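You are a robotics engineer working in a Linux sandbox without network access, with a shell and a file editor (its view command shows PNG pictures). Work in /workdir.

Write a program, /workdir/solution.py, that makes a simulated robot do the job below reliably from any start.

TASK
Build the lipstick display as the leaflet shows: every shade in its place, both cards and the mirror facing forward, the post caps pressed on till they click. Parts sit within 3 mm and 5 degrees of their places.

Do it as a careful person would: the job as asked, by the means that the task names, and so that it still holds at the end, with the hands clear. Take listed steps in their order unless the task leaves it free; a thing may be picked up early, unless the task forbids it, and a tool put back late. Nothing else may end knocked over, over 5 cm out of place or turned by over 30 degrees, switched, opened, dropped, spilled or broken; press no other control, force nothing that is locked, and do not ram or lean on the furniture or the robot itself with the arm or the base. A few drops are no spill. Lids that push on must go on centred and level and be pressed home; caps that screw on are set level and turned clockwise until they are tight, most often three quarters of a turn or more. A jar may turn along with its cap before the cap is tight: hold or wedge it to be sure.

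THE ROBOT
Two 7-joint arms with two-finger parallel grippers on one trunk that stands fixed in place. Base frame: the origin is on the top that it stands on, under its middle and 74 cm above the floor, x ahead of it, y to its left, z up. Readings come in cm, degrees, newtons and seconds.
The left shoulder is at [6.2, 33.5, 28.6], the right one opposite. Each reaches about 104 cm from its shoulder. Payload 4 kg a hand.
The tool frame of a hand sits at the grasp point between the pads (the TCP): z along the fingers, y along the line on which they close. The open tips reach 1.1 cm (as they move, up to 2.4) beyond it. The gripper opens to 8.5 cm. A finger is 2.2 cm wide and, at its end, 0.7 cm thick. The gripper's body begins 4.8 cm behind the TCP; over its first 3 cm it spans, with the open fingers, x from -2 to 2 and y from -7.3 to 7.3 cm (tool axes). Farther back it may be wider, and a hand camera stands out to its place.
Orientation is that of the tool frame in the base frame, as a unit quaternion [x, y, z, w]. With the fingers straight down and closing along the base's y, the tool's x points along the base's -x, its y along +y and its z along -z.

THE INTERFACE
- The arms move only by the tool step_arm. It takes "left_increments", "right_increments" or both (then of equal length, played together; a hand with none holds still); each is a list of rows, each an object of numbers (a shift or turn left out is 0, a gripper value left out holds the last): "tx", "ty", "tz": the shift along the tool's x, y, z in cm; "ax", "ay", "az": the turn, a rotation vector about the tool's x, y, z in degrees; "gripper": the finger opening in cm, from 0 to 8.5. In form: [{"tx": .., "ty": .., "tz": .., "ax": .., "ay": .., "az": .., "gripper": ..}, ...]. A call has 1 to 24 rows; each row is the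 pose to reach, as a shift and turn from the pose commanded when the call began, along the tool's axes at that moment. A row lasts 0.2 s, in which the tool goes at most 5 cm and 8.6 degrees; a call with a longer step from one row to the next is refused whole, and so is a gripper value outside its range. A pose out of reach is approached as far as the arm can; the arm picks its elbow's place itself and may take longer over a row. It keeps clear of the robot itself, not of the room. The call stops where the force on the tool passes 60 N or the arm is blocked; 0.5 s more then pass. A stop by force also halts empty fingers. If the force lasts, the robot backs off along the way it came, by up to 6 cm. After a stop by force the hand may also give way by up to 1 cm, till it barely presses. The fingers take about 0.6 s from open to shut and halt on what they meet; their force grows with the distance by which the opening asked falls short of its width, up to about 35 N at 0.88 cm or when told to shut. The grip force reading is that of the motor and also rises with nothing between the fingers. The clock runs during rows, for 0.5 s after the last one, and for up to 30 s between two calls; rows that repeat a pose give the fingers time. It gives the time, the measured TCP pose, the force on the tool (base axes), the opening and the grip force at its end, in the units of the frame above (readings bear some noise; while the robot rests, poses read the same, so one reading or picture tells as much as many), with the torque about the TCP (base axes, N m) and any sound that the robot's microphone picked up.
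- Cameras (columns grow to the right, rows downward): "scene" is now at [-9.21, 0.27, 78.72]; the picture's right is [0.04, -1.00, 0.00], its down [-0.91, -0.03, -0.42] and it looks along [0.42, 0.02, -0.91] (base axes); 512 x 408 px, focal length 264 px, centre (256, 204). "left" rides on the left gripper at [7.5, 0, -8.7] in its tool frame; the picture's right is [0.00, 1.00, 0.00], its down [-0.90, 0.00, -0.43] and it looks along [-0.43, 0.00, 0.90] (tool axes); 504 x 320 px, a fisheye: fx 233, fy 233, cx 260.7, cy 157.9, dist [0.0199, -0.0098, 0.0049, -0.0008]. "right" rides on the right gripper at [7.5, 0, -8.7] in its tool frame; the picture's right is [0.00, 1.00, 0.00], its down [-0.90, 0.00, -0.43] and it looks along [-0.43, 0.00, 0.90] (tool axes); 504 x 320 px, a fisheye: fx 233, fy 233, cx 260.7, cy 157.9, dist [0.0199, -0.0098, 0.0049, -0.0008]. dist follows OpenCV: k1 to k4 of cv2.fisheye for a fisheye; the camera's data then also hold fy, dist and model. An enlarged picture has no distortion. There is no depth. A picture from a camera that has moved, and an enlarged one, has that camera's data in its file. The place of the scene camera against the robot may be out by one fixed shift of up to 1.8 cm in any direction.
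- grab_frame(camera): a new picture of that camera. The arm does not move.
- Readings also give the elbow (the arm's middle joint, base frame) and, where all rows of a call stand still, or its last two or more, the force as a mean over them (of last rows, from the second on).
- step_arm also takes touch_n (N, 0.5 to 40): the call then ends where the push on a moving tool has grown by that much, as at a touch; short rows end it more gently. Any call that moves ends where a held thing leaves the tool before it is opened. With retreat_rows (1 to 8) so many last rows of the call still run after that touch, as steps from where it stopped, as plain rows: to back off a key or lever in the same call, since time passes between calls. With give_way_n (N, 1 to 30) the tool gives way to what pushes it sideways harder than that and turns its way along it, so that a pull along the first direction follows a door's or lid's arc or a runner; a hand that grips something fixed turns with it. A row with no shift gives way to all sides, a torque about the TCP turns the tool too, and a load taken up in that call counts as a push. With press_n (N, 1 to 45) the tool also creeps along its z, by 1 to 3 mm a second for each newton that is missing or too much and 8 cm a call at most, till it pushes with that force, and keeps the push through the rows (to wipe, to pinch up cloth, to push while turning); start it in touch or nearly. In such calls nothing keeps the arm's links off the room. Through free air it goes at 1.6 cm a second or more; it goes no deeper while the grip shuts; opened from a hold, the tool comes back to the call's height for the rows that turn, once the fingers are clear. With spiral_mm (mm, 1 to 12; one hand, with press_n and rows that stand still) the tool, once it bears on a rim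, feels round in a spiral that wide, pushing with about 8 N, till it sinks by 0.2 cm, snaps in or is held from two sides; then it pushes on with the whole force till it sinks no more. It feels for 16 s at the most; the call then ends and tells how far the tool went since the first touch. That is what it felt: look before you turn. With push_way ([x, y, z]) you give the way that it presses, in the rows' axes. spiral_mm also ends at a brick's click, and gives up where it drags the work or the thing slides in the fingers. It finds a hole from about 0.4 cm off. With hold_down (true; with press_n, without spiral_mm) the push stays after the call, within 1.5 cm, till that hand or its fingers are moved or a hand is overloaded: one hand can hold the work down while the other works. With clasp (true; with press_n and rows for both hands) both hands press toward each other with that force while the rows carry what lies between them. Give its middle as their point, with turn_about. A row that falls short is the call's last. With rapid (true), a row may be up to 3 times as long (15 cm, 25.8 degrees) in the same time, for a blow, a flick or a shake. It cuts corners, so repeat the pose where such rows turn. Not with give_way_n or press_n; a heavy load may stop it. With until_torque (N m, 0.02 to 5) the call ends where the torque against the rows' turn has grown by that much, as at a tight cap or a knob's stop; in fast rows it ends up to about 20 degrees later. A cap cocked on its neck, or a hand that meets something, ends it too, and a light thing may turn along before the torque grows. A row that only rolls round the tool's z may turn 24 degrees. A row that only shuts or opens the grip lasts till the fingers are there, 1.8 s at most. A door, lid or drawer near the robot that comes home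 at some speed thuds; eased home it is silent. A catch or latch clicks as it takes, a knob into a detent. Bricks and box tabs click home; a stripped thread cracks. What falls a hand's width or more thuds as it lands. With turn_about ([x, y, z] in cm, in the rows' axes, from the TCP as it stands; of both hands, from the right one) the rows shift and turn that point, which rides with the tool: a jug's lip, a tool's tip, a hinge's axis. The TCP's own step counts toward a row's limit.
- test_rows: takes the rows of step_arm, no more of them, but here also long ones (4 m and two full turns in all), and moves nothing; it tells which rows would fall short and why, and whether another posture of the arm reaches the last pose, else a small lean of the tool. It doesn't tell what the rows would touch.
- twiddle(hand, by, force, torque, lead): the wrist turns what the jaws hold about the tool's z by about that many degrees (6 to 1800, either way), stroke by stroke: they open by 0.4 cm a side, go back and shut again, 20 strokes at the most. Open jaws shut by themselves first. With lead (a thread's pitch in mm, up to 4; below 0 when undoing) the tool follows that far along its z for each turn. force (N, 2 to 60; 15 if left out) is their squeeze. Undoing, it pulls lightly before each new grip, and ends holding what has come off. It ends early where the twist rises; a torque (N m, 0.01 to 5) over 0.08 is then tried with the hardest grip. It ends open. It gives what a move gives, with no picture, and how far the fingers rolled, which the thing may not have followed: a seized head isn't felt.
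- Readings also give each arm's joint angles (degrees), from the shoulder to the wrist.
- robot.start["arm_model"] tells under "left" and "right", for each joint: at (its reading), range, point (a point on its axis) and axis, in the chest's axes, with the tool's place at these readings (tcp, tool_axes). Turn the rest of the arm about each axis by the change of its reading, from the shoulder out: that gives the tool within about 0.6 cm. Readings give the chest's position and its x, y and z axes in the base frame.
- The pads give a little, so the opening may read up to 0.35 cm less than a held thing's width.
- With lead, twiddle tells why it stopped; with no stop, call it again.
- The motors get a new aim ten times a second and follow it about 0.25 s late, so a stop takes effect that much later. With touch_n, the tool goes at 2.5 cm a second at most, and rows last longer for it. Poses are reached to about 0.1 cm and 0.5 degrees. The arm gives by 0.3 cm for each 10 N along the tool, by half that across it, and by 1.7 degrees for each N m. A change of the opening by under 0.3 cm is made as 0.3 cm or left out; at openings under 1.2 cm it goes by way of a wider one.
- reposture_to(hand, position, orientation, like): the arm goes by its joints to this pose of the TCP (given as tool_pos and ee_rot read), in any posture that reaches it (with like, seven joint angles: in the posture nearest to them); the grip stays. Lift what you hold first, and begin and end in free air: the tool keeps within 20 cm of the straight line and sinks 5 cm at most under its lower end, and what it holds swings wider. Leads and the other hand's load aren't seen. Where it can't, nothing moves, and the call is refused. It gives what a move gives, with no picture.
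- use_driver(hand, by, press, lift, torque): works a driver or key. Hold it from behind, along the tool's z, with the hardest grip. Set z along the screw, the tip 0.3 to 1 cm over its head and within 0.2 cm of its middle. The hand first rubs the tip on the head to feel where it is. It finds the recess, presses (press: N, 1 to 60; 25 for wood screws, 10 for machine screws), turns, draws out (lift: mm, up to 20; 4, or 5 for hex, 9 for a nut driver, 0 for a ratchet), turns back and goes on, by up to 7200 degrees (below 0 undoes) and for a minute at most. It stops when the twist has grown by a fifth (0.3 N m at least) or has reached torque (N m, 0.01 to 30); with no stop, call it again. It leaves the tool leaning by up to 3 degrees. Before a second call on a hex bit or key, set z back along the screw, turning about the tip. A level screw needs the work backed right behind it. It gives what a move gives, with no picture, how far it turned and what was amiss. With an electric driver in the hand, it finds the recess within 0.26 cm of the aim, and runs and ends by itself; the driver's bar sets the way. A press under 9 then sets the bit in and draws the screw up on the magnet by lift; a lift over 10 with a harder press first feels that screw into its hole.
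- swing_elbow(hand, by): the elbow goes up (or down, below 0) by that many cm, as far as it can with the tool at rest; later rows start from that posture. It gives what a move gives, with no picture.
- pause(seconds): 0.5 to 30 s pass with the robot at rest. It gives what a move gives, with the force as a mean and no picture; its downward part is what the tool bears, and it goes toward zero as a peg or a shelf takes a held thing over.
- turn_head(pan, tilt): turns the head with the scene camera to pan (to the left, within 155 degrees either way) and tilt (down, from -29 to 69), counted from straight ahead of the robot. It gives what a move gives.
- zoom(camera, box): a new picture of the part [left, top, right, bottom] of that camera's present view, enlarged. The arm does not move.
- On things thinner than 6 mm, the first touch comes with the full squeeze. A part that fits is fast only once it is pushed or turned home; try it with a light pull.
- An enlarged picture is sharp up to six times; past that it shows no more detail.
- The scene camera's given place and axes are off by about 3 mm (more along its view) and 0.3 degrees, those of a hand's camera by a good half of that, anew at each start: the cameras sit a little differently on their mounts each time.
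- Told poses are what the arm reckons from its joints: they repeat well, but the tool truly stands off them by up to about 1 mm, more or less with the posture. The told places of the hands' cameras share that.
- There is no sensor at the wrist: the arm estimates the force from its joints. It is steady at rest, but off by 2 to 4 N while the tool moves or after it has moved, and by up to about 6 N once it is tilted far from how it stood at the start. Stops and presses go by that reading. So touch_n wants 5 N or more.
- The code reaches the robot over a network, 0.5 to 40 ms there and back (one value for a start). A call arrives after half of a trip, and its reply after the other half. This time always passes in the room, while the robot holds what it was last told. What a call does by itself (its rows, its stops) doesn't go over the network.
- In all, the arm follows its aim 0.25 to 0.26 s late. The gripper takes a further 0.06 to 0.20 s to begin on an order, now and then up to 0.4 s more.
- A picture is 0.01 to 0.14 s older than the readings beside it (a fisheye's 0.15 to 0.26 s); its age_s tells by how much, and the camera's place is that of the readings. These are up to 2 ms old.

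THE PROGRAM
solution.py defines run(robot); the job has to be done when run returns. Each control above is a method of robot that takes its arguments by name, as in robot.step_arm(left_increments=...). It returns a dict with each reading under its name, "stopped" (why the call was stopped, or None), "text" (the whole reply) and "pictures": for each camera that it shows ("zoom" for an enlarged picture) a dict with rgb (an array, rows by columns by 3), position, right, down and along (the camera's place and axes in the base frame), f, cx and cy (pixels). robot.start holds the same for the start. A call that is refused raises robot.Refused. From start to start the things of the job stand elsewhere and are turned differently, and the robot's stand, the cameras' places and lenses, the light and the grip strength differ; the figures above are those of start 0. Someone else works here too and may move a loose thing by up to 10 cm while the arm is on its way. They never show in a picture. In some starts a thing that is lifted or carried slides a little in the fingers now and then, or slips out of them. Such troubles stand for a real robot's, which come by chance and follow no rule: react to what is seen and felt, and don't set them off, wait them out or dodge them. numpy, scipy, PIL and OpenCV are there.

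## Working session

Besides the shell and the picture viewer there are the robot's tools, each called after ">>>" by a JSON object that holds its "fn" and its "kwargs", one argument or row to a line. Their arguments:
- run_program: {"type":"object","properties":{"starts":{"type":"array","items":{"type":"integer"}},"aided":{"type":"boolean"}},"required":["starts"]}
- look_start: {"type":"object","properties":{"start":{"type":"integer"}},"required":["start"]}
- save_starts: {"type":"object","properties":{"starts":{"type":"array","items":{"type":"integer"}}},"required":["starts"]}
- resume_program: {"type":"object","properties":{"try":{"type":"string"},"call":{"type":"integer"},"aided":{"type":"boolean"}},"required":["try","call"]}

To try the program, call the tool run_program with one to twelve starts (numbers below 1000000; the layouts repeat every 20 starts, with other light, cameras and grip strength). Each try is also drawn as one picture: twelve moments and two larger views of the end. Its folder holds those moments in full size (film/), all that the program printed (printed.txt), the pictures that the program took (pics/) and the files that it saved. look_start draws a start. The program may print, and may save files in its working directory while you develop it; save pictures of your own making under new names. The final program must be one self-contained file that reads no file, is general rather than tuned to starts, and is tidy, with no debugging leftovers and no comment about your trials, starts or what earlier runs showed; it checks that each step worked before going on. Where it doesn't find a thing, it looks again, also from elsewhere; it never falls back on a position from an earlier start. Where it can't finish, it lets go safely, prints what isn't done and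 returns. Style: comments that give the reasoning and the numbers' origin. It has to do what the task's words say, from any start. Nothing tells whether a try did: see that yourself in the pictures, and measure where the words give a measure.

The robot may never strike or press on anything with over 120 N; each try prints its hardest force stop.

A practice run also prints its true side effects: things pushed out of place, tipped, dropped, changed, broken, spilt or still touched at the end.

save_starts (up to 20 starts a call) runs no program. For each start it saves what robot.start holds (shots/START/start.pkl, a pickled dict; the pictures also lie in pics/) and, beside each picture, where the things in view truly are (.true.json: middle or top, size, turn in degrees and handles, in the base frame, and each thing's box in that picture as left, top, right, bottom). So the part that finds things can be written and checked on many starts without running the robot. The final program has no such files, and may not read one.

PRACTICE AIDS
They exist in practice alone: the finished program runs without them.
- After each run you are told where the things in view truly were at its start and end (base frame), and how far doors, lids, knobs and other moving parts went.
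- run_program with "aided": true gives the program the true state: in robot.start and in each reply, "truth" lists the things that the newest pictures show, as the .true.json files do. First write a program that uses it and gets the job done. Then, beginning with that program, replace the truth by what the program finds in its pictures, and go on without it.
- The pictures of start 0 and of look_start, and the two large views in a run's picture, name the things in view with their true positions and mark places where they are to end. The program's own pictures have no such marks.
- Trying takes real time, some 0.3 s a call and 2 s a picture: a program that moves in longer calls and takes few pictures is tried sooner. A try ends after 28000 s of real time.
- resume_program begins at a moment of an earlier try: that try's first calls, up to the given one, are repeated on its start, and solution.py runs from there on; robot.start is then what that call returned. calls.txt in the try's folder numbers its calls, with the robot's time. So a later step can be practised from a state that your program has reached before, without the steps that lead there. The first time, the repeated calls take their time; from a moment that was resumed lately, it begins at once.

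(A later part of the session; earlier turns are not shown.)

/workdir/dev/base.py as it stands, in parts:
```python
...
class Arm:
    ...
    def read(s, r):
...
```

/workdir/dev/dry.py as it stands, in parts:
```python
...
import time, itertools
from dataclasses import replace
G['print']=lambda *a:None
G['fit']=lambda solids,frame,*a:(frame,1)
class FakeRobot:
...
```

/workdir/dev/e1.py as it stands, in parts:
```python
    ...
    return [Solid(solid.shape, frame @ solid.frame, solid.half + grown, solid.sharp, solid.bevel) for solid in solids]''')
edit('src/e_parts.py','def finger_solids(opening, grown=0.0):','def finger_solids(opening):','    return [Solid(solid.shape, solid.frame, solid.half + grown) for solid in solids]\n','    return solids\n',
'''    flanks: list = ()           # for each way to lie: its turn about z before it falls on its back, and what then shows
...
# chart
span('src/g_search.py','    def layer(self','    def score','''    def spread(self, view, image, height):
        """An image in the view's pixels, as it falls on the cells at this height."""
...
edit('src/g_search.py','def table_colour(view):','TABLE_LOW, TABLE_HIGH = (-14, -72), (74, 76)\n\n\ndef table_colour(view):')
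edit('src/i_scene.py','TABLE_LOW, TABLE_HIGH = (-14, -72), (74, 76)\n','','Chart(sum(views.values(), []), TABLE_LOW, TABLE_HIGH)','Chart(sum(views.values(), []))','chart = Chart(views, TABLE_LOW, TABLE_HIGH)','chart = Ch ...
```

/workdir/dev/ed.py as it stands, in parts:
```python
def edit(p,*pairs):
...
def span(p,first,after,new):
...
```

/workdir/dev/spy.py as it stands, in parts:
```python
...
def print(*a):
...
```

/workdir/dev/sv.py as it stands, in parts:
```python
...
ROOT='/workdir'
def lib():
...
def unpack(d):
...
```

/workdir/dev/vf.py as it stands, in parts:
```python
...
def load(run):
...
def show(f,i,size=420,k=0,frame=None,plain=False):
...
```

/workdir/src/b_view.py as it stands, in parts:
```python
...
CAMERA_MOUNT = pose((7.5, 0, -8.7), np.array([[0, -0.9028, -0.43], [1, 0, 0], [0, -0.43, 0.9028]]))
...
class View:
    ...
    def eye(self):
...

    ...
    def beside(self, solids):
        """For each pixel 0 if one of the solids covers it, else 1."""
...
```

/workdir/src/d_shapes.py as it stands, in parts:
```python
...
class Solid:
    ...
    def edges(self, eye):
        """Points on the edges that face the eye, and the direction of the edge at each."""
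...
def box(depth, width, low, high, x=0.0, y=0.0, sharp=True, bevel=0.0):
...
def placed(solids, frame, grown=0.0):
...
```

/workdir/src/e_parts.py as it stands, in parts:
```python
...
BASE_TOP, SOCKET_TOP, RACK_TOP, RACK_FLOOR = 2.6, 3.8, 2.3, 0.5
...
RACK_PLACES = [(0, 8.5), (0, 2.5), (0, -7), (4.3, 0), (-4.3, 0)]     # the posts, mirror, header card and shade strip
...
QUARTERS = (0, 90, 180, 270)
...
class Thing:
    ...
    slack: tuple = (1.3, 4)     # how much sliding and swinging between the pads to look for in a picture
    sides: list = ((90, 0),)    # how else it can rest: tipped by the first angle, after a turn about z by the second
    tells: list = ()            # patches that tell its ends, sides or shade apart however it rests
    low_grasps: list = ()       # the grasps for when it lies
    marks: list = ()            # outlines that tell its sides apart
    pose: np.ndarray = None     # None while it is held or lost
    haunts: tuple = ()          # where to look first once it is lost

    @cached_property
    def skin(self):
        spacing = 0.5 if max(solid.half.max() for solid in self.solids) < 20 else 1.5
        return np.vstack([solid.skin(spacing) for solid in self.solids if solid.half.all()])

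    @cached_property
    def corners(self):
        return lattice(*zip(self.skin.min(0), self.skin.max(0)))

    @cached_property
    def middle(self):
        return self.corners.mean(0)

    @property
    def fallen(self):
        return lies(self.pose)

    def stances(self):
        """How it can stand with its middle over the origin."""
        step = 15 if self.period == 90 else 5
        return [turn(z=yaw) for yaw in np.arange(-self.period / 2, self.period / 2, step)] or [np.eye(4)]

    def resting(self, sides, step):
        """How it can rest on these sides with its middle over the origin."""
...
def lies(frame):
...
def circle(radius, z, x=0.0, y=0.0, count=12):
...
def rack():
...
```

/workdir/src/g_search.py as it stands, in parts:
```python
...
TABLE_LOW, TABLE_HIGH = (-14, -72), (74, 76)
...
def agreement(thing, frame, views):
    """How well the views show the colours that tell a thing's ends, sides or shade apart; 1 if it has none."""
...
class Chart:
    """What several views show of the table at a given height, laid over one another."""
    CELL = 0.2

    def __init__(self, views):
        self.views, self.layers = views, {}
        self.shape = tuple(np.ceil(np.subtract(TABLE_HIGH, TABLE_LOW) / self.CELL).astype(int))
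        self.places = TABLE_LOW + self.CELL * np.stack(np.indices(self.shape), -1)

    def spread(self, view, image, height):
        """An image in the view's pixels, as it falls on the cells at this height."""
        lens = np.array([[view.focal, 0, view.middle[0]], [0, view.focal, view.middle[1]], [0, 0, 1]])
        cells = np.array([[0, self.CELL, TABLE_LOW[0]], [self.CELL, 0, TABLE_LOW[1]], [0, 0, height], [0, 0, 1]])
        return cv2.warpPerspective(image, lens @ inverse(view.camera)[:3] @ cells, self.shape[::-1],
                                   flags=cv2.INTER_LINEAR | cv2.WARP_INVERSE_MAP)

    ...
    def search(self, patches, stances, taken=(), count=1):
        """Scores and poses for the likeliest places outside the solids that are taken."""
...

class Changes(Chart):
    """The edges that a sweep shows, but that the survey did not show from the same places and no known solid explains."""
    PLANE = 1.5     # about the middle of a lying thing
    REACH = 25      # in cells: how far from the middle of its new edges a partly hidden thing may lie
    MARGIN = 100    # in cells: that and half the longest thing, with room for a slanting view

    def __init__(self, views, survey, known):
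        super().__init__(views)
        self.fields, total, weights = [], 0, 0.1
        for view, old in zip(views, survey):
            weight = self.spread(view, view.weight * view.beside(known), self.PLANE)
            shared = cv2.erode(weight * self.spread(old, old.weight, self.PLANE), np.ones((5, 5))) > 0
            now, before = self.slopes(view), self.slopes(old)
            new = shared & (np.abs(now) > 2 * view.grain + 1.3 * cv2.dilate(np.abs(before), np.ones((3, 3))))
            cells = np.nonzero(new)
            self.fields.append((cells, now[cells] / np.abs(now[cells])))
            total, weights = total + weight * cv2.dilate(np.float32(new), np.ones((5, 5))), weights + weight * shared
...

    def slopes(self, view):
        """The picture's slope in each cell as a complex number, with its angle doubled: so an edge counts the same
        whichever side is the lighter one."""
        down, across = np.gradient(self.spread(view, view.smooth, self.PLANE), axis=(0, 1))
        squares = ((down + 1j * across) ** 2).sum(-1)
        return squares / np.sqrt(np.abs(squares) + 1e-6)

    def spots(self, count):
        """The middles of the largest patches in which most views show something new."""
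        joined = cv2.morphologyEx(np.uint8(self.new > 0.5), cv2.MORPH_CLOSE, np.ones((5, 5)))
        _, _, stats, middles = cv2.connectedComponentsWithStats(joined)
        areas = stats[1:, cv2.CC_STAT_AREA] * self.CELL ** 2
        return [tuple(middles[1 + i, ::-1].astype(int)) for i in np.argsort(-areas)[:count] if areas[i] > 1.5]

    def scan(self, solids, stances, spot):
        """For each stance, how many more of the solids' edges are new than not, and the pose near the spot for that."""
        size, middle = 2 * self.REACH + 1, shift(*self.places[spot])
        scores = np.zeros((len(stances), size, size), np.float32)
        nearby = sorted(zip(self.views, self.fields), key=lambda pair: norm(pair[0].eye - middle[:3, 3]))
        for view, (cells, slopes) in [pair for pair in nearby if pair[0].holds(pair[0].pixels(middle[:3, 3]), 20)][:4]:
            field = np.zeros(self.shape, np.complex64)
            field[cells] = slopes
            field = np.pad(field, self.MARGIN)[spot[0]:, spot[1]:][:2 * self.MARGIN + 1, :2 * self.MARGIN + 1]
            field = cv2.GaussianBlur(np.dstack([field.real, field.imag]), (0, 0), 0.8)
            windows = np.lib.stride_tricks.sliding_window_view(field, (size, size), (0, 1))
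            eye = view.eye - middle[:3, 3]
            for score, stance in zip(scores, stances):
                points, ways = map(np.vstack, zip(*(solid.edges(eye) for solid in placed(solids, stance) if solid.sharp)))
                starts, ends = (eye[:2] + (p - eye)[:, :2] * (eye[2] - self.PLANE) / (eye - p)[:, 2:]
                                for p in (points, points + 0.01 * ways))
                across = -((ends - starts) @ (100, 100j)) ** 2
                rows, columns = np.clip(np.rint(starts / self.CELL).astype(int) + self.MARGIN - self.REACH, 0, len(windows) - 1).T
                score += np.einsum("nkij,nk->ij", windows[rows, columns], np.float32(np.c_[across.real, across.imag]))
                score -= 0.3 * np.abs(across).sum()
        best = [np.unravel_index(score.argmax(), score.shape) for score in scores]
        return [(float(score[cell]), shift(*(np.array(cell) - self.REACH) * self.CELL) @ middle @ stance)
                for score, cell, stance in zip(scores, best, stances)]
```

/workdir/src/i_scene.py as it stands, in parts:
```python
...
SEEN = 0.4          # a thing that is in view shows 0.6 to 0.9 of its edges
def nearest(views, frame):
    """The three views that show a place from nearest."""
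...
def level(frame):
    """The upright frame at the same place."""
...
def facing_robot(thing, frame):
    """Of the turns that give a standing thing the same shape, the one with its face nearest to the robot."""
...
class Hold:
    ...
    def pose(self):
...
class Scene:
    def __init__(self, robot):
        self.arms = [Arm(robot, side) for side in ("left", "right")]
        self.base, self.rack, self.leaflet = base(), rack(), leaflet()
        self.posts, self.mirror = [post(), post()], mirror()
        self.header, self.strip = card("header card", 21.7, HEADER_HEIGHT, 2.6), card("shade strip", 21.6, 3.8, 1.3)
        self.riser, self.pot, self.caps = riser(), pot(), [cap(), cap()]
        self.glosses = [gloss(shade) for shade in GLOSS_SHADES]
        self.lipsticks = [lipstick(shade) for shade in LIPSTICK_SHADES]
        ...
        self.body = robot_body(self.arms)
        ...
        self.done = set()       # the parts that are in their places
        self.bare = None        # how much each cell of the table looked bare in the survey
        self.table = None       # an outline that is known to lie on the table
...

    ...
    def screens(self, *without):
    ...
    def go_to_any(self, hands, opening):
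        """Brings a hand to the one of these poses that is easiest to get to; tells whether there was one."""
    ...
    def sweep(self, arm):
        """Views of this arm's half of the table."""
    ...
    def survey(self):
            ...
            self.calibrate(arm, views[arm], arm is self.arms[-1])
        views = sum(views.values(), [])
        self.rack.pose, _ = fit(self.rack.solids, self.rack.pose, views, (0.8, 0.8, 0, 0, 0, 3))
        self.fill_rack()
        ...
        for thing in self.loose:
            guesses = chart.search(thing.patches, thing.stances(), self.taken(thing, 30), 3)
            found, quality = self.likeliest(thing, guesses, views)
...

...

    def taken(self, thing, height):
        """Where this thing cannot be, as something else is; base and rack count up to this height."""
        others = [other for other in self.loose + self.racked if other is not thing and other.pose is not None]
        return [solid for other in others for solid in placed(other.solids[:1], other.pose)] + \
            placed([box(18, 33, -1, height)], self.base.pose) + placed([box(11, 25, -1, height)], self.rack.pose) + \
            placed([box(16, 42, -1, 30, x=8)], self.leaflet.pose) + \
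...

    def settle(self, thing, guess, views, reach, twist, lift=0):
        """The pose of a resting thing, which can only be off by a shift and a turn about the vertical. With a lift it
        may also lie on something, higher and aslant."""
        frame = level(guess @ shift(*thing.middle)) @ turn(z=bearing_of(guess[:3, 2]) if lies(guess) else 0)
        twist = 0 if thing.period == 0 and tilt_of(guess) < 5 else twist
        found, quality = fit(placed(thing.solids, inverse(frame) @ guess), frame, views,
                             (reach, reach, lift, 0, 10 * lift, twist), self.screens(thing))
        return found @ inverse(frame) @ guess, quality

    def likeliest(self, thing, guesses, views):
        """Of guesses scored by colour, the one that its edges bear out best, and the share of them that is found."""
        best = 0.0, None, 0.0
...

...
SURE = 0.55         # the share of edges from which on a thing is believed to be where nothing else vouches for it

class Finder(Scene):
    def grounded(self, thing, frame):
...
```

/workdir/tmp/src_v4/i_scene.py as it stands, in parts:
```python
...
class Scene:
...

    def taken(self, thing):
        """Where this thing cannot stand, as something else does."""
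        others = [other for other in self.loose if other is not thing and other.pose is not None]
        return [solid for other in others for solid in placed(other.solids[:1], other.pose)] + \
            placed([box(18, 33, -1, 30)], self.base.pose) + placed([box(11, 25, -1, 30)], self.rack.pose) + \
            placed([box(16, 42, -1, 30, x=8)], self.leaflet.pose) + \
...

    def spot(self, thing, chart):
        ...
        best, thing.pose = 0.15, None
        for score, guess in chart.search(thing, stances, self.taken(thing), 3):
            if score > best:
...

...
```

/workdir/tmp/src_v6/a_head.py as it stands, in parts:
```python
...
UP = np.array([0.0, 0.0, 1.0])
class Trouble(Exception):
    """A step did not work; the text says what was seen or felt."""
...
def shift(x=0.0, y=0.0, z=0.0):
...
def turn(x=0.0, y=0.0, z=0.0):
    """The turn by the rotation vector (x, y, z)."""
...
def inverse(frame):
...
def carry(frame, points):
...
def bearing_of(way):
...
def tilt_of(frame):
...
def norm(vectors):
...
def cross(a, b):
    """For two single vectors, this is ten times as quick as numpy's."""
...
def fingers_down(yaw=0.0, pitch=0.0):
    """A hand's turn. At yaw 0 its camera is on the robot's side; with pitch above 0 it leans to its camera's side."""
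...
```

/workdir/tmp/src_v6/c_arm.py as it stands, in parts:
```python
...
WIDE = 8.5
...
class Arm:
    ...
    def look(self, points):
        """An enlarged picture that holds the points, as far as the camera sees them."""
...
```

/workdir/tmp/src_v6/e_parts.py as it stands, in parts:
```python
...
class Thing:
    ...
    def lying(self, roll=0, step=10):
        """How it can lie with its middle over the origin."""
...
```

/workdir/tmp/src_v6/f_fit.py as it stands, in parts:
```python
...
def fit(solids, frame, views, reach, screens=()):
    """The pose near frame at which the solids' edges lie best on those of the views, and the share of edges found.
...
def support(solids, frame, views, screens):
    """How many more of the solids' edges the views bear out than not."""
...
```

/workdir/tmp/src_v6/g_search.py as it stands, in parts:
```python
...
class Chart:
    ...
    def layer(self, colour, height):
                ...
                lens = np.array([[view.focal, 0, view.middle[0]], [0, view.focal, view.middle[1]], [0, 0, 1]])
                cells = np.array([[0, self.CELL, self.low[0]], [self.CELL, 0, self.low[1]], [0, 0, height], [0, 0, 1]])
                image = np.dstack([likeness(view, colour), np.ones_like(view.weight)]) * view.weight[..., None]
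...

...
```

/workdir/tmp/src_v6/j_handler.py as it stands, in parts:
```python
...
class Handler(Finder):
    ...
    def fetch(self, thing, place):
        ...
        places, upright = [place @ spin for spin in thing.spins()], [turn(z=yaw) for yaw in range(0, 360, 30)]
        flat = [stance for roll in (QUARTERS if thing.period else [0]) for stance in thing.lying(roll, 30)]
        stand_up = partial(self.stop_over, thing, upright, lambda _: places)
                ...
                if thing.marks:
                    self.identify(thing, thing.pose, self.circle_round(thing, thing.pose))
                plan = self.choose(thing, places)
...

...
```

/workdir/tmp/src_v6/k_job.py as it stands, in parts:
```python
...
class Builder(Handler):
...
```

View /workdir/tmp/a.png

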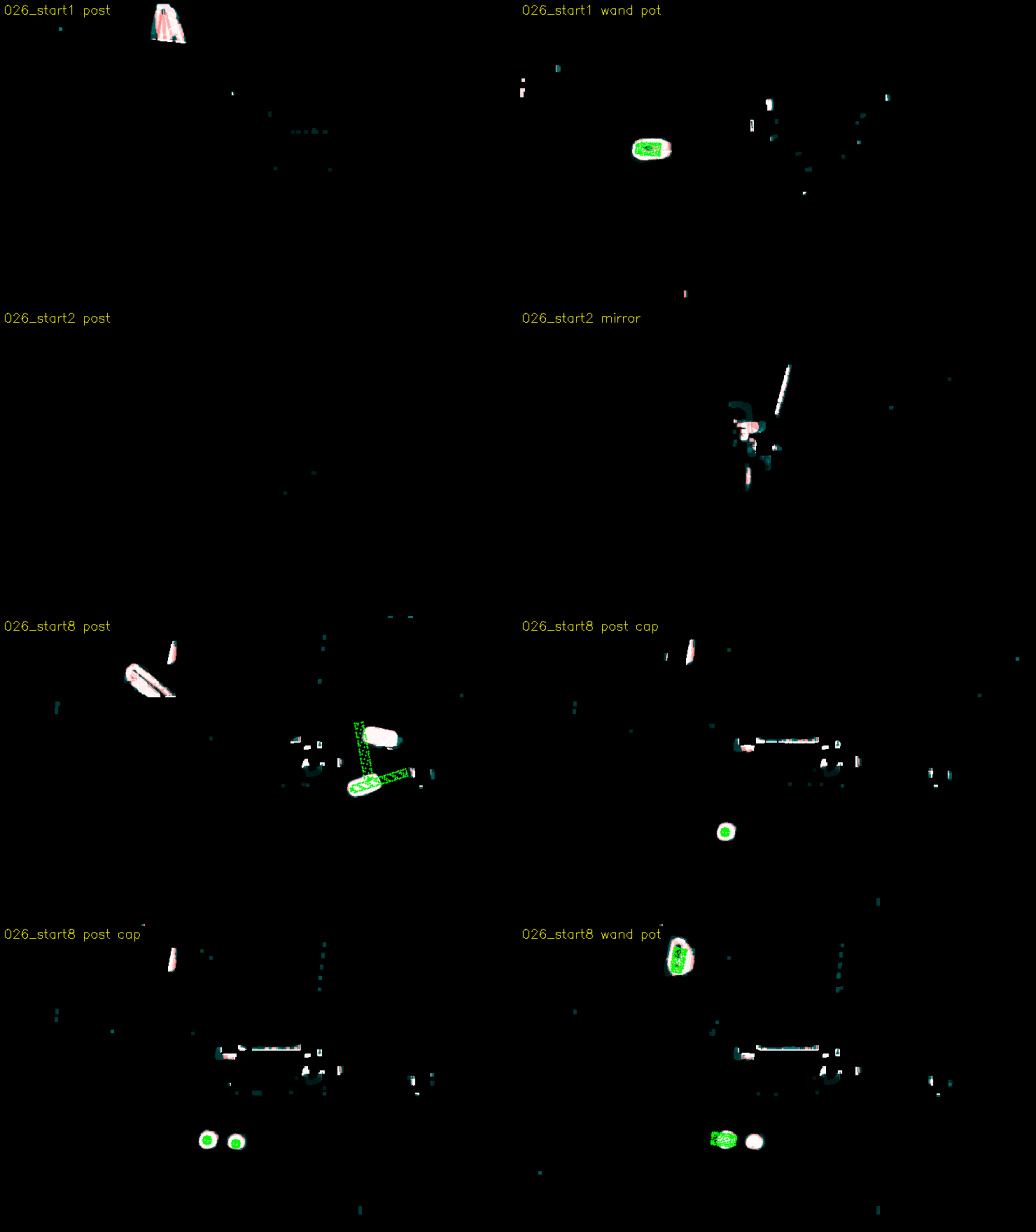

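```bash
cd /workdir/dev; cat > e2.py <<'E'
from ed import *
edit('src/g_search.py','''    def __init__(self, views):
        self.views, self.layers = views, {}
        self.shape = tuple(np.ceil(np.subtract(TABLE_HIGH, TABLE_LOW) / self.CELL).astype(int))
        self.places = TABLE_LOW + self.CELL * np.stack(np.indices(self.shape), -1)
''','''    PLANE = 1.5     # about the middle of a lying thing

    def __init__(self, views, low=TABLE_LOW, high=TABLE_HIGH):
        self.views, self.low, self.layers = views, low, {}
        self.shape = tuple(np.rint(np.subtract(high, low) / self.CELL).astype(int) + 1)
        self.places = low + self.CELL * np.stack(np.indices(self.shape), -1)
''','    CELL = 0.2\n\n    PLANE','    CELL = 0.2\n    PLANE','TABLE_LOW[0]], [self.CELL, 0, TABLE_LOW[1]]','self.low[0]], [self.CELL, 0, self.low[1]]','def spread(self, view, image, height):','def spread(self, view, image, height=PLANE):')
span('src/g_search.py','\n\nclass Changes',None,'''
    def slopes(self, view):
        """A view's slope in each cell as a complex number. Its angle is doubled, so that an edge counts the same
        whichever side is the lighter one."""
        down, across = np.gradient(self.spread(view, view.smooth), axis=(0, 1))
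        squares = ((down + 1j * across) ** 2).sum(-1)
        return squares / np.sqrt(np.abs(squares) + 1e-6)

    def changes(self, earlier, known):
        """Places, the largest first, where most views show edges that are neither in the earlier views from the same
        stations nor within the known solids."""
        total, weights, five = 0, 0.1, np.ones((5, 5))
        for view, old in zip(self.views, earlier):
            weight = self.spread(view, view.weight * view.beside(known))
            weight *= cv2.erode(weight * self.spread(old, old.weight), five) > 0
            now, before = np.abs(self.slopes(view)), cv2.dilate(np.abs(self.slopes(old)), np.ones((3, 3)))
            total += weight * cv2.dilate(np.float32(now > 2 * view.grain + 1.3 * before) * (weight > 0), five)
            weights += weight
        _, _, stats, middles = cv2.connectedComponentsWithStats(cv2.dilate(np.uint8(total > weights / 2), five))
        areas = stats[1:, cv2.CC_STAT_AREA] * self.CELL ** 2      # a cap, the smallest part, makes 18 square cm
        return [self.low + self.CELL * middles[1 + i, ::-1] for i in np.argsort(-areas) if areas[i] > 6]


def scan(solids, stances, views, spot, known):
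    """For each stance: how well the solids' edges can lie on those of the views within 4 cm of the spot, and where."""
    chart, reach = Chart(views, spot - 20, spot + 20), int(4 / Chart.CELL)
    scores = np.zeros((len(stances), 2 * reach + 1, 2 * reach + 1), np.float32)
    for view in views:
        free = cv2.erode(chart.spread(view, view.weight * view.beside(known)), np.ones((3, 3))) > 0
        slopes = chart.slopes(view)
        slopes *= free * np.abs(slopes) / (np.abs(slopes) ** 2 + (3 * view.grain) ** 2)
        field = cv2.GaussianBlur(np.float32(np.dstack([slopes.real, slopes.imag, free])), (0, 0), 0.6)
        windows = np.lib.stride_tricks.sliding_window_view(field, scores.shape[1:], (0, 1))
        for score, stance in zip(scores, stances):
            frame = shift(*spot) @ stance
            points, ways = map(np.vstack, zip(*(solid.edges(view.eye) for solid in placed(solids, frame) if solid.sharp)))
            rays = np.array([points, points + 0.01 * ways]) - view.eye
            starts, ends = view.eye[:2] + rays[..., :2] * (Chart.PLANE - view.eye[2]) / rays[..., 2:]
            across = -((ends - starts) @ (100, 100j)) ** 2
            rows, columns = np.clip(np.rint((starts - chart.low) / Chart.CELL).astype(int) - reach, 0, len(windows) - 1).T
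            # An edge that should show and does not counts against the stance.
            score += np.tensordot(np.float32([across.real, across.imag, -0.3 * np.abs(across)]).T, windows[rows, columns])
    cells = [np.array(np.unravel_index(score.argmax(), score.shape)) for score in scores]
    return [(float(score.max()), shift(*spot + (cell - reach) * Chart.CELL) @ stance)
            for score, cell, stance in zip(scores, cells, stances)]
''')
span('src/i_scene.py','class Finder(Scene):',None,'''def propped(thing, stance):
    """The stance on the table and on base or rack; a thing that lies may also have one end up on something."""
    way = stance[:3, np.argmax(thing.size)]
    frames = [stance, shift(z=BASE_TOP - 0.15) @ stance]
    for pitch in (10, -10, 22, -22, 36, -36) if abs(way[2]) < 0.5 and thing.size.max() > 5 else ():
        frame = turn(*pitch * cross(way, UP)) @ stance
        frames.append(shift(*-carry(frame, thing.middle)[:2], -carry(frame, thing.skin)[:, 2].min()) @ frame)
    return frames


class Finder(Scene):
    def circle_round(self, thing, spot):
        """Close views of a spot from three sides, slanting by about 20 degrees so that they tell heights."""
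        views, reach = [], thing.size.max() / 2 + 4
        for side in (0, 120, 240):
            cameras = [shift(*spot, 27) @ turn(z=side + aside) @ shift(x=-12) for aside in (0, 30, -30)]
            if self.go_to_any([camera @ fingers_down(yaw) @ shift(x=-CAMERA_MOUNT[0, 3])
                               for camera in cameras for yaw in (0, 40, -40, 80, -80)], WIDE):
                views.append(self.working.look(circle(reach, 1, *spot)))
        return views

    def parts_in_view(self, thing, margin):
        """The solids of the robot and of the other parts, grown by a margin for their shadows."""
        return [solid for other in [self.body] + self.racked + self.loose if other is not thing and other.pose is not None
                for solid in placed(other.solids, other.pose, margin)]

    def guesses(self, thing, spot, views):
        """The likeliest ways in which a thing may rest near a spot."""
        step = min(45 / thing.size.max(), 15)       # its ends move by 0.4 cm from one turn to the next
        stances = [frame for stance in thing.resting([(0, 0), *thing.sides[:2]], step) for frame in propped(thing, stance)]
        found = sorted(scan(thing.solids, stances, views, spot, self.parts_in_view(thing, 0.1)), key=lambda guess: -guess[0])
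        found = sorted(found[:60], key=lambda guess: -guess[0] * agreement(thing, guess[1], views))
        return [frame for _, frame in found[:8]]

    def identify(self, thing, frames, views):
        """Takes the pose near one of the frames that the views bear out, if there is one, and tells whether there is."""
        def best(frames):
            fits = [self.settle(thing, frame, views, 0.5, 6, 0.6) for frame in frames]
            return max(fits, key=lambda fit: agreement(thing, fit[0], views)
                       * max(support([*thing.solids, *thing.marks], fit[0], views, self.screens(thing)), 0))

        if len(views) < 2:
            return False
        found, quality = best(frames)
        if thing.marks:
            flips = [shift(*thing.middle) @ turn(y=flip) @ shift(*-thing.middle) for flip in (0, 180)[:1 + lies(found)]]
            found, quality = best([found @ flip @ turn(z=roll) for flip in flips for roll in QUARTERS])
        if quality > SURE and agreement(thing, found, views) > 0.03:
            thing.pose = found if thing.marks else facing_robot(thing, found)
            return True
        return False

    def find(self, thing):
        """Looks for a lost thing at its haunts, then wherever the table has changed, then wherever its colours show."""
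        if thing.haunts and self.identify(thing, thing.haunts, self.circle_round(thing, thing.haunts[0][:2, 3])):
            return
        chart = Chart([view for arm in self.arms for view in self.sweep(arm)])
        self.check_neighbours(chart.views)
        emptied = [solid for other, place in zip(self.racked, RACK_PLACES)
                   for solid in placed(other.solids, self.rack.pose @ shift(*place, RACK_FLOOR), 0.2)]
        spots = chart.changes(self.first_views, self.parts_in_view(thing, 0.8) + emptied)[:5]
        if thing.patches:
            spots += [frame[:2, 3] for _, frame in chart.search(thing.patches, thing.stances(), self.taken(thing), 3)]
        for spot in spots:
            views = self.circle_round(thing, spot)
            if self.identify(thing, self.guesses(thing, spot, views), views):
                return
        raise Trouble(f"the {thing.name} is nowhere to be seen")

    def check_neighbours(self, views):
        """A thing that falls may knock over others; those that the views miss at their places count as lost."""
        for thing in self.loose:
            if thing.pose is not None and thing not in self.done and len(near := nearest(views, thing.pose)) > 1:
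                if self.settle(thing, thing.pose, near, 0.5, 3)[1] < SEEN:
                    thing.pose, thing.haunts = None, (thing.pose,)
''')
span('src/i_scene.py','    def settle(self','    def likeliest','''    def settle(self, thing, guess, views, reach, twist, lift=0):
        """The pose of a resting thing, which can only be off by a shift and a turn about the vertical. With a lift it
        may also be higher, and aslant if it lies."""
        way = guess[:3, np.argmax(thing.size)]
        frame = level(guess @ shift(*thing.middle)) @ turn(z=bearing_of(way) if abs(way[2]) < 0.9 else 0)
        twist = 0 if thing.period == 0 and abs(guess[2, 2]) > 0.99 else twist
        found, quality = fit(placed(thing.solids, inverse(frame) @ guess), frame, views,
                             (reach, reach, lift, 0, 10 * lift * (abs(way[2]) < 0.9), twist), self.screens(thing))
        return found @ inverse(frame) @ guess, quality

''')
edit('src/i_scene.py','''    def taken(self, thing, height):
        """Where this thing cannot be, as something else is; base and rack count up to this height."""''','''    def taken(self, thing):
        """Where this thing cannot stand on the table, as something else is there."""''','box(18, 33, -1, height)','box(18, 33, -1, 30)','box(11, 25, -1, height)','box(11, 25, -1, 30)','self.taken(thing, 30)','self.taken(thing)',
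'''        views = sum(views.values(), [])
''','''        self.first_views = views = sum(views.values(), [])
''','''        self.bare = None ''','''        self.first_views = []   # those of the survey
        self.bare = None ''')
edit('src/e_parts.py','''    @property
    def fallen''','''    @cached_property
    def size(self):
        return np.ptp(self.corners, axis=0)

    @property
    def fallen''')
edit('src/j_handler.py','flat = [stance for roll in (QUARTERS if thing.period else [0]) for stance in thing.lying(roll, 30)]','flat = thing.resting([side for side in thing.sides if side[0] == 90], 30)',
'self.identify(thing, thing.pose, self.circle_round(thing, thing.pose))','self.identify(thing, [thing.pose], self.circle_round(thing, thing.pose[:2, 3]))')
E
python3 e2.py; cat > idt.py <<'E'
# test of guesses+identify on stored close views
from sv import *
import dry,time
b=Builder(dry.FakeRobot(0)); rng=np.random.default_rng(0); ims=[]
for f in sorted(sum((glob.glob(f'{ROOT}/runs/{r}*/id*.pkl') for r in sys.argv[2:]),[]),key=lambda f:(f.split('/')[-2],int(f.split('id')[-1][:-4]))):
    d=pickle.load(open(f,'rb'))
    if not any(w in d['name'] for w in sys.argv[1].split(',')) or len(d['views'])<2: continue
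    for t,p in zip(b.things,d['things']): t.pose=p
    th=b.things[d['index']]; old=th.pose; th.pose=None; mid=carry(d['guess'],th.middle)
    c=[o for o in d['truth'] if all(w in o['name'].split() for w in th.name.split()) and norm(np.array(o['centre'][:2])-mid[:2])<3]
    if not c and not (d['ok'] and 'cap' in th.name) and not f.endswith(('026_start8/id29.pkl','026_start8/id41.pkl')): continue
    V=[unpack(v) for v in d['views']]; spot=mid[:2]+rng.uniform(-1.5,1.5,2); t0=time.time()
    fr=b.guesses(th,spot,V); t1=time.time(); ok=b.identify(th,fr,V)
    F=th.pose if ok else fr[0]; gap=(np.array(c[0]['centre'])-carry(F,th.middle)).round(1) if c else ''
    print(f.split('/')[-2][:3],f.split('start')[-1][:-4],th.name,ok,gap,round(tilt_of(F)),c and c[0]['tilt'],'old',old is not None and (round(tilt_of(old)),round(norm(F[:3,2]-old[:3,2]),1),round(norm(F[:3,0]-old[:3,0]),1) if th.period==360 else ''),'agree',round(agreement(th,F,V),2),round(t1-t0),round(time.time()-t1),flush=True)
E
python3 idt.py lipstick,gloss,pot,mirror,cap 026_start1 026_start2 026_start8 2>&1 | cut -c1-140
```

```text
026 1/id11 pink gloss True [ 0. -0.  0.] 90 90 old (91, np.float64(0.1), '') agree 0.14 3 0
026 1/id13 red gloss True [-0.   0.2 -0.6] 100 90 old (89, np.float64(0.2), '') agree 0.18 2 0
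026 1/id15 mirror True [-0.   0.2 -0.1] 90 90 old (91, np.float64(0.0), np.float64(0.0)) agree 0.92 6 0
026 1/id22 wand pot True [-0.   0.2  0. ] 90 90 old False agree 0.77 1 0
026 1/id24 mirror True [ 0. -0. -0.] 90 90 old (91, np.float64(0.0), np.float64(0.0)) agree 0.98 5 0
026 1/id33 red lipstick True [-0.2  0.2 -0.6] 100 90 old (90, np.float64(0.2), '') agree 0.13 1 0
026 1/id35 purple lipstick True [ 0.4 -0.  -1.2] 112 90 old (92, np.float64(0.3), '') agree 0.03 2 0
026 1/id36 red lipstick True [ 0.2 -0.  -0.6] 80 90 old False agree 0.13 2 0
026 1/id37 red lipstick True [ 0.2  0.  -0.6] 80 90 old (89, np.float64(0.2), '') agree 0.17 2 0
026 1/id38 purple lipstick False [ 0.7  2.3 -0. ] 90 90 old (90, np.float64(1.4), '') agree 0.0 1 0
026 2/id8 pink gloss True [0.  0.1 0. ] 0 0 old False agree 0.33 3 0
026 2/id9 pink gloss True [0.1 0.2 0. ] 0 0 old (0, np.float64(0.0), '') agree 0.33 3 0
026 2/id11 red gloss True [ 0.  -0.   0.2] 0 0 old (0, np.float64(0.0), '') agree 0.32 3 0
026 2/id12 mirror False [2.5 4.9 5.7] 90 0 old False agree 0.01 6 0
026 2/id14 mirror True [ 0.  -1.5  5.7] 90 0 old False agree 0.92 7 0
026 2/id20 wand pot True [-0.   0.1  0. ] 90 90 old (91, np.float64(0.0), '') agree 0.78 1 0
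026 2/id21 mirror False [ 4.6  6.  -2.4] 0 0 old False agree 0.0 6 0
026 2/id22 mirror False [ 4.   6.4 -2.4] 0 0 old False agree 0.0 6 0
026 2/id24 mirror True [ 0.3 -1.6  4.7] 80 0 old False agree 0.8 6 0
026 2/id31 purple lipstick False [-0.1  0.1 -0. ] 90 90 old (91, np.float64(0.1), '') agree 0.02 2 0
026 2/id33 mirror False [ 3.7  6.1 -2.4] 0 0 old False agree 0.0 5 0
026 2/id36 mirror True [ 0.1 -1.4  5.7] 90 0 old False agree 0.08 5 0
026 2/id40 mirror False [4.3 1.1 5.7] 90 0 old False agree 0.0 5 0
026 2/id43 mirror True [-0.2 -1.7  5.7] 90 0 old False agree 0.93 5 0
026 8/id6 pink gloss True [ 0.1 -0.1  0. ] 90 90 old (91, np.float64(0.1), '') agree 0.19 3 0
026 8/id8 red gloss True [0.1 0.  0.1] 90 90 old (91, np.float64(0.0), '') agree 0.12 3 0
026 8/id9 red gloss True [-0.1  0.1  0. ] 90 90 old False agree 0.09 3 0
026 8/id10 red gloss True [-0.   0.2  0. ] 90 90 old (93, np.float64(0.0), '') agree 0.12 3 0
026 8/id12 mirror True [0.1 0.  0.3] 100 103 old (103, np.float64(0.1), np.float64(0.1)) agree 0.98 7 0
026 8/id13 wand pot True [ 0.  -0.1  0. ] 0 0 old False agree 0.92 1 0
026 8/id14 wand pot True [0.1 0.  0. ] 0 0 old (0, np.float64(0.0), '') agree 0.93 1 0
026 8/id16 wand pot True [ 0.1  0.1 -0.3] 100 90 old (89, np.float64(2.0), '') agree 0.81 1 0
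026 8/id18 red lipstick True [ 0.3 -0.  -0.6] 100 90 old (91, np.float64(0.2), '') agree 0.14 2 0
026 8/id20 orange gloss True [ 0.2 -0.1 -0.6] 100 90 old (87, np.float64(0.2), '') agree 0.32 3 0
026 8/id21 purple lipstick False [ 0.3 -0.  -0. ] 90 90 old False agree 0.01 2 0
026 8/id22 purple lipstick False [ 0.2 -0.  -0. ] 90 90 old False agree 0.02 2 0
026 8/id23 purple lipstick False [ 0.1  0.  -0. ] 90 90 old False agree 0.02 2 0
026 8/id24 purple lipstick False [ 0.2 -0.1 -0. ] 90 90 old False agree 0.01 2 0
026 8/id25 purple lipstick False [ 0.2 -0.  -0. ] 90 90 old (90, np.float64(2.0), '') agree 0.02 2 0
026 8/id29 post cap True  0 [] old False agree 1.0 0 0
026 8/id41 post cap True  0 [] old False agree 1.0 0 0
026 8/id50 wand pot True [ 0.1  0.1 -0.3] 100 90 old (88, np.float64(2.0), '') agree 0.82 1 0
026 8/id51 wand pot True [ 0.   0.2 -2.4] 0 180 old False agree 0.25 1 0
```

```bash
cd /workdir/dev; sed -i 's/^import dry,time/FIT=G["fit"]; import dry,time; G["fit"]=FIT/' idt.py; python3 - <<'E'
s=open('idt.py').read()
s=s.replace("""'old',old is not None and (round(tilt_of(old)),round(norm(F[:3,2]-old[:3,2]),1),round(norm(F[:3,0]-old[:3,0]),1) if th.period==360 else ''),'agree',round(agreement(th,F,V),2),round(t1-t0),round(time.time()-t1),""","""'old',old is not None and f"{norm(F[:3,2]-old[:3,2]):.1f} {norm(F[:3,0]-old[:3,0])*(th.period==360):.1f}",'agree',np.round([agreement(replace(th,tells=[p]),F,V) for p in th.tells],2),np.round([agreement(replace(th,tells=[p]),F@shift(*th.middle)@turn(y=180)@shift(*-th.middle),V) for p in th.tells],2),""").replace("b=Builder","from dataclasses import replace\nb=Builder")
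open('idt.py','w').write(s)
E
python3 idt.py lipstick,gloss,pot,mirror,cap 026_start1 026_start2 026_start8 2>&1 | sed 's/  */ /g' | cut -c5-120 | grep -v "2/id[234][1-9] mirror"
```

```text
1/id11 pink gloss True [-0. 0.1 0.1] 91 90 old 0.0 0.0 agree [0.33 0.43] [0.27 0.01]
1/id13 red gloss True [0. 0.1 0.2] 89 90 old 0.0 0.0 agree [0.35 0.53] [0.08 0.02]
1/id15 mirror True [-0. 0.1 0.1] 91 90 old 0.0 0.0 agree [0.92 1. ] [1. 0.67]
1/id22 wand pot True [-0. 0. 0.1] 91 90 old False agree [0.71] [0.03]
1/id24 mirror True [-0. 0.1 0.1] 91 90 old 0.0 0.0 agree [0.98 1. ] [1. 0.62]
1/id33 red lipstick False [-0.2 0.2 -0.6] 100 90 old 0.2 0.0 agree [0.65 0.19] [0.51 0.01]
1/id35 purple lipstick True [ 0.1 0.1 -0.1] 94 90 old 0.0 0.0 agree [0.41 0.09] [0.48 0.01]
1/id36 red lipstick False [ 0.2 -0. -0.6] 80 90 old False agree [0.51 0.26] [0.61 0.01]
1/id37 red lipstick False [ 0.2 0. -0.6] 80 90 old 0.2 0.0 agree [0.54 0.31] [0.62 0.01]
1/id38 purple lipstick False [ 0.7 2.3 -0. ] 90 90 old 1.4 0.0 agree [0.24 0.02] [0.31 0.02]
2/id8 pink gloss True [0. 0.1 0. ] 0 0 old False agree [0.75 0.42] [0.01 0.11]
2/id9 pink gloss True [0. 0.1 0. ] 0 0 old 0.0 0.0 agree [0.68 0.37] [0.01 0.03]
2/id11 red gloss True [-0.1 0. 0. ] 0 0 old 0.0 0.0 agree [0.67 0.4 ] [0. 0.12]
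2/id12 mirror False [2.5 4.9 5.7] 90 0 old False agree [0.01 1. ] [1. 0.98]
2/id14 mirror False [ 0. -1.5 5.7] 90 0 old False agree [1. 0.92] [0.02 1. ]
2/id20 wand pot True [-0. -0. 0.] 90 90 old 0.0 0.0 agree [0.8] [0.12]
2/id31 purple lipstick False [-0.1 0.1 -0. ] 90 90 old 0.1 0.0 agree [0.39 0.06] [0.3 0. ]
2/id40 mirror False [4.3 1.1 5.7] 90 0 old False agree [0. 1.] [1. 0.99]
8/id6 pink gloss True [0. 0. 0.] 89 90 old 0.0 0.0 agree [0.29 0.51] [0.07 0.01]
8/id8 red gloss True [0.1 0.1 0.1] 91 90 old 0.0 0.0 agree [0.2 0.4] [0.1 0.01]
8/id9 red gloss True [0. 0.1 0.3] 92 90 old False agree [0.21 0.44] [0.27 0.01]
8/id10 red gloss True [0. 0.1 0.2] 93 90 old 0.0 0.0 agree [0.31 0.43] [0.38 0.01]
8/id12 mirror True [0.2 0.1 0. ] 103 103 old 0.0 0.0 agree [0.98 1. ] [1. 0.64]
8/id13 wand pot True [ 0.1 0.1 -0.1] 0 0 old False agree [0.92] [1.]
8/id14 wand pot True [ 0.1 0.1 -0.1] 0 0 old 0.0 0.0 agree [0.92] [1.]
8/id16 wand pot True [0. 0.2 0. ] 91 90 old 2.0 0.0 agree [0.77] [0.12]
8/id18 red lipstick False [ 0.3 -0. -0.6] 100 90 old 0.2 0.0 agree [0.6 0.23] [0.58 0.01]
8/id20 orange gloss True [ 0.1 0. -0. ] 93 90 old 0.1 0.0 agree [0.43 0.44] [0.08 0.02]
8/id21 purple lipstick False [ 0.3 -0. -0. ] 90 90 old False agree [0.49 0.03] [0.4 0. ]
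8/id22 purple lipstick False [ 0.2 -0. -0. ] 90 90 old False agree [0.54 0.04] [0.49 0. ]
8/id23 purple lipstick False [ 0.1 0. -0. ] 90 90 old False agree [0.54 0.04] [0.45 0. ]
8/id24 purple lipstick False [ 0.2 -0.1 -0. ] 90 90 old False agree [0.52 0.02] [0.5 0. ]
8/id25 purple lipstick False [ 0.2 -0. -0. ] 90 90 old 2.0 0.0 agree [0.5 0.04] [0.48 0. ]
8/id29 post cap False 0 [] old False agree [] []
8/id41 post cap True 3 [] old False agree [] []
8/id50 wand pot True [ 0.1 0.2 -0.1] 92 90 old 2.0 0.0 agree [0.82] [0.04]
8/id51 wand pot True [-0. 0.1 -1.5] 0 180 old False agree [0.22] [1.]
```

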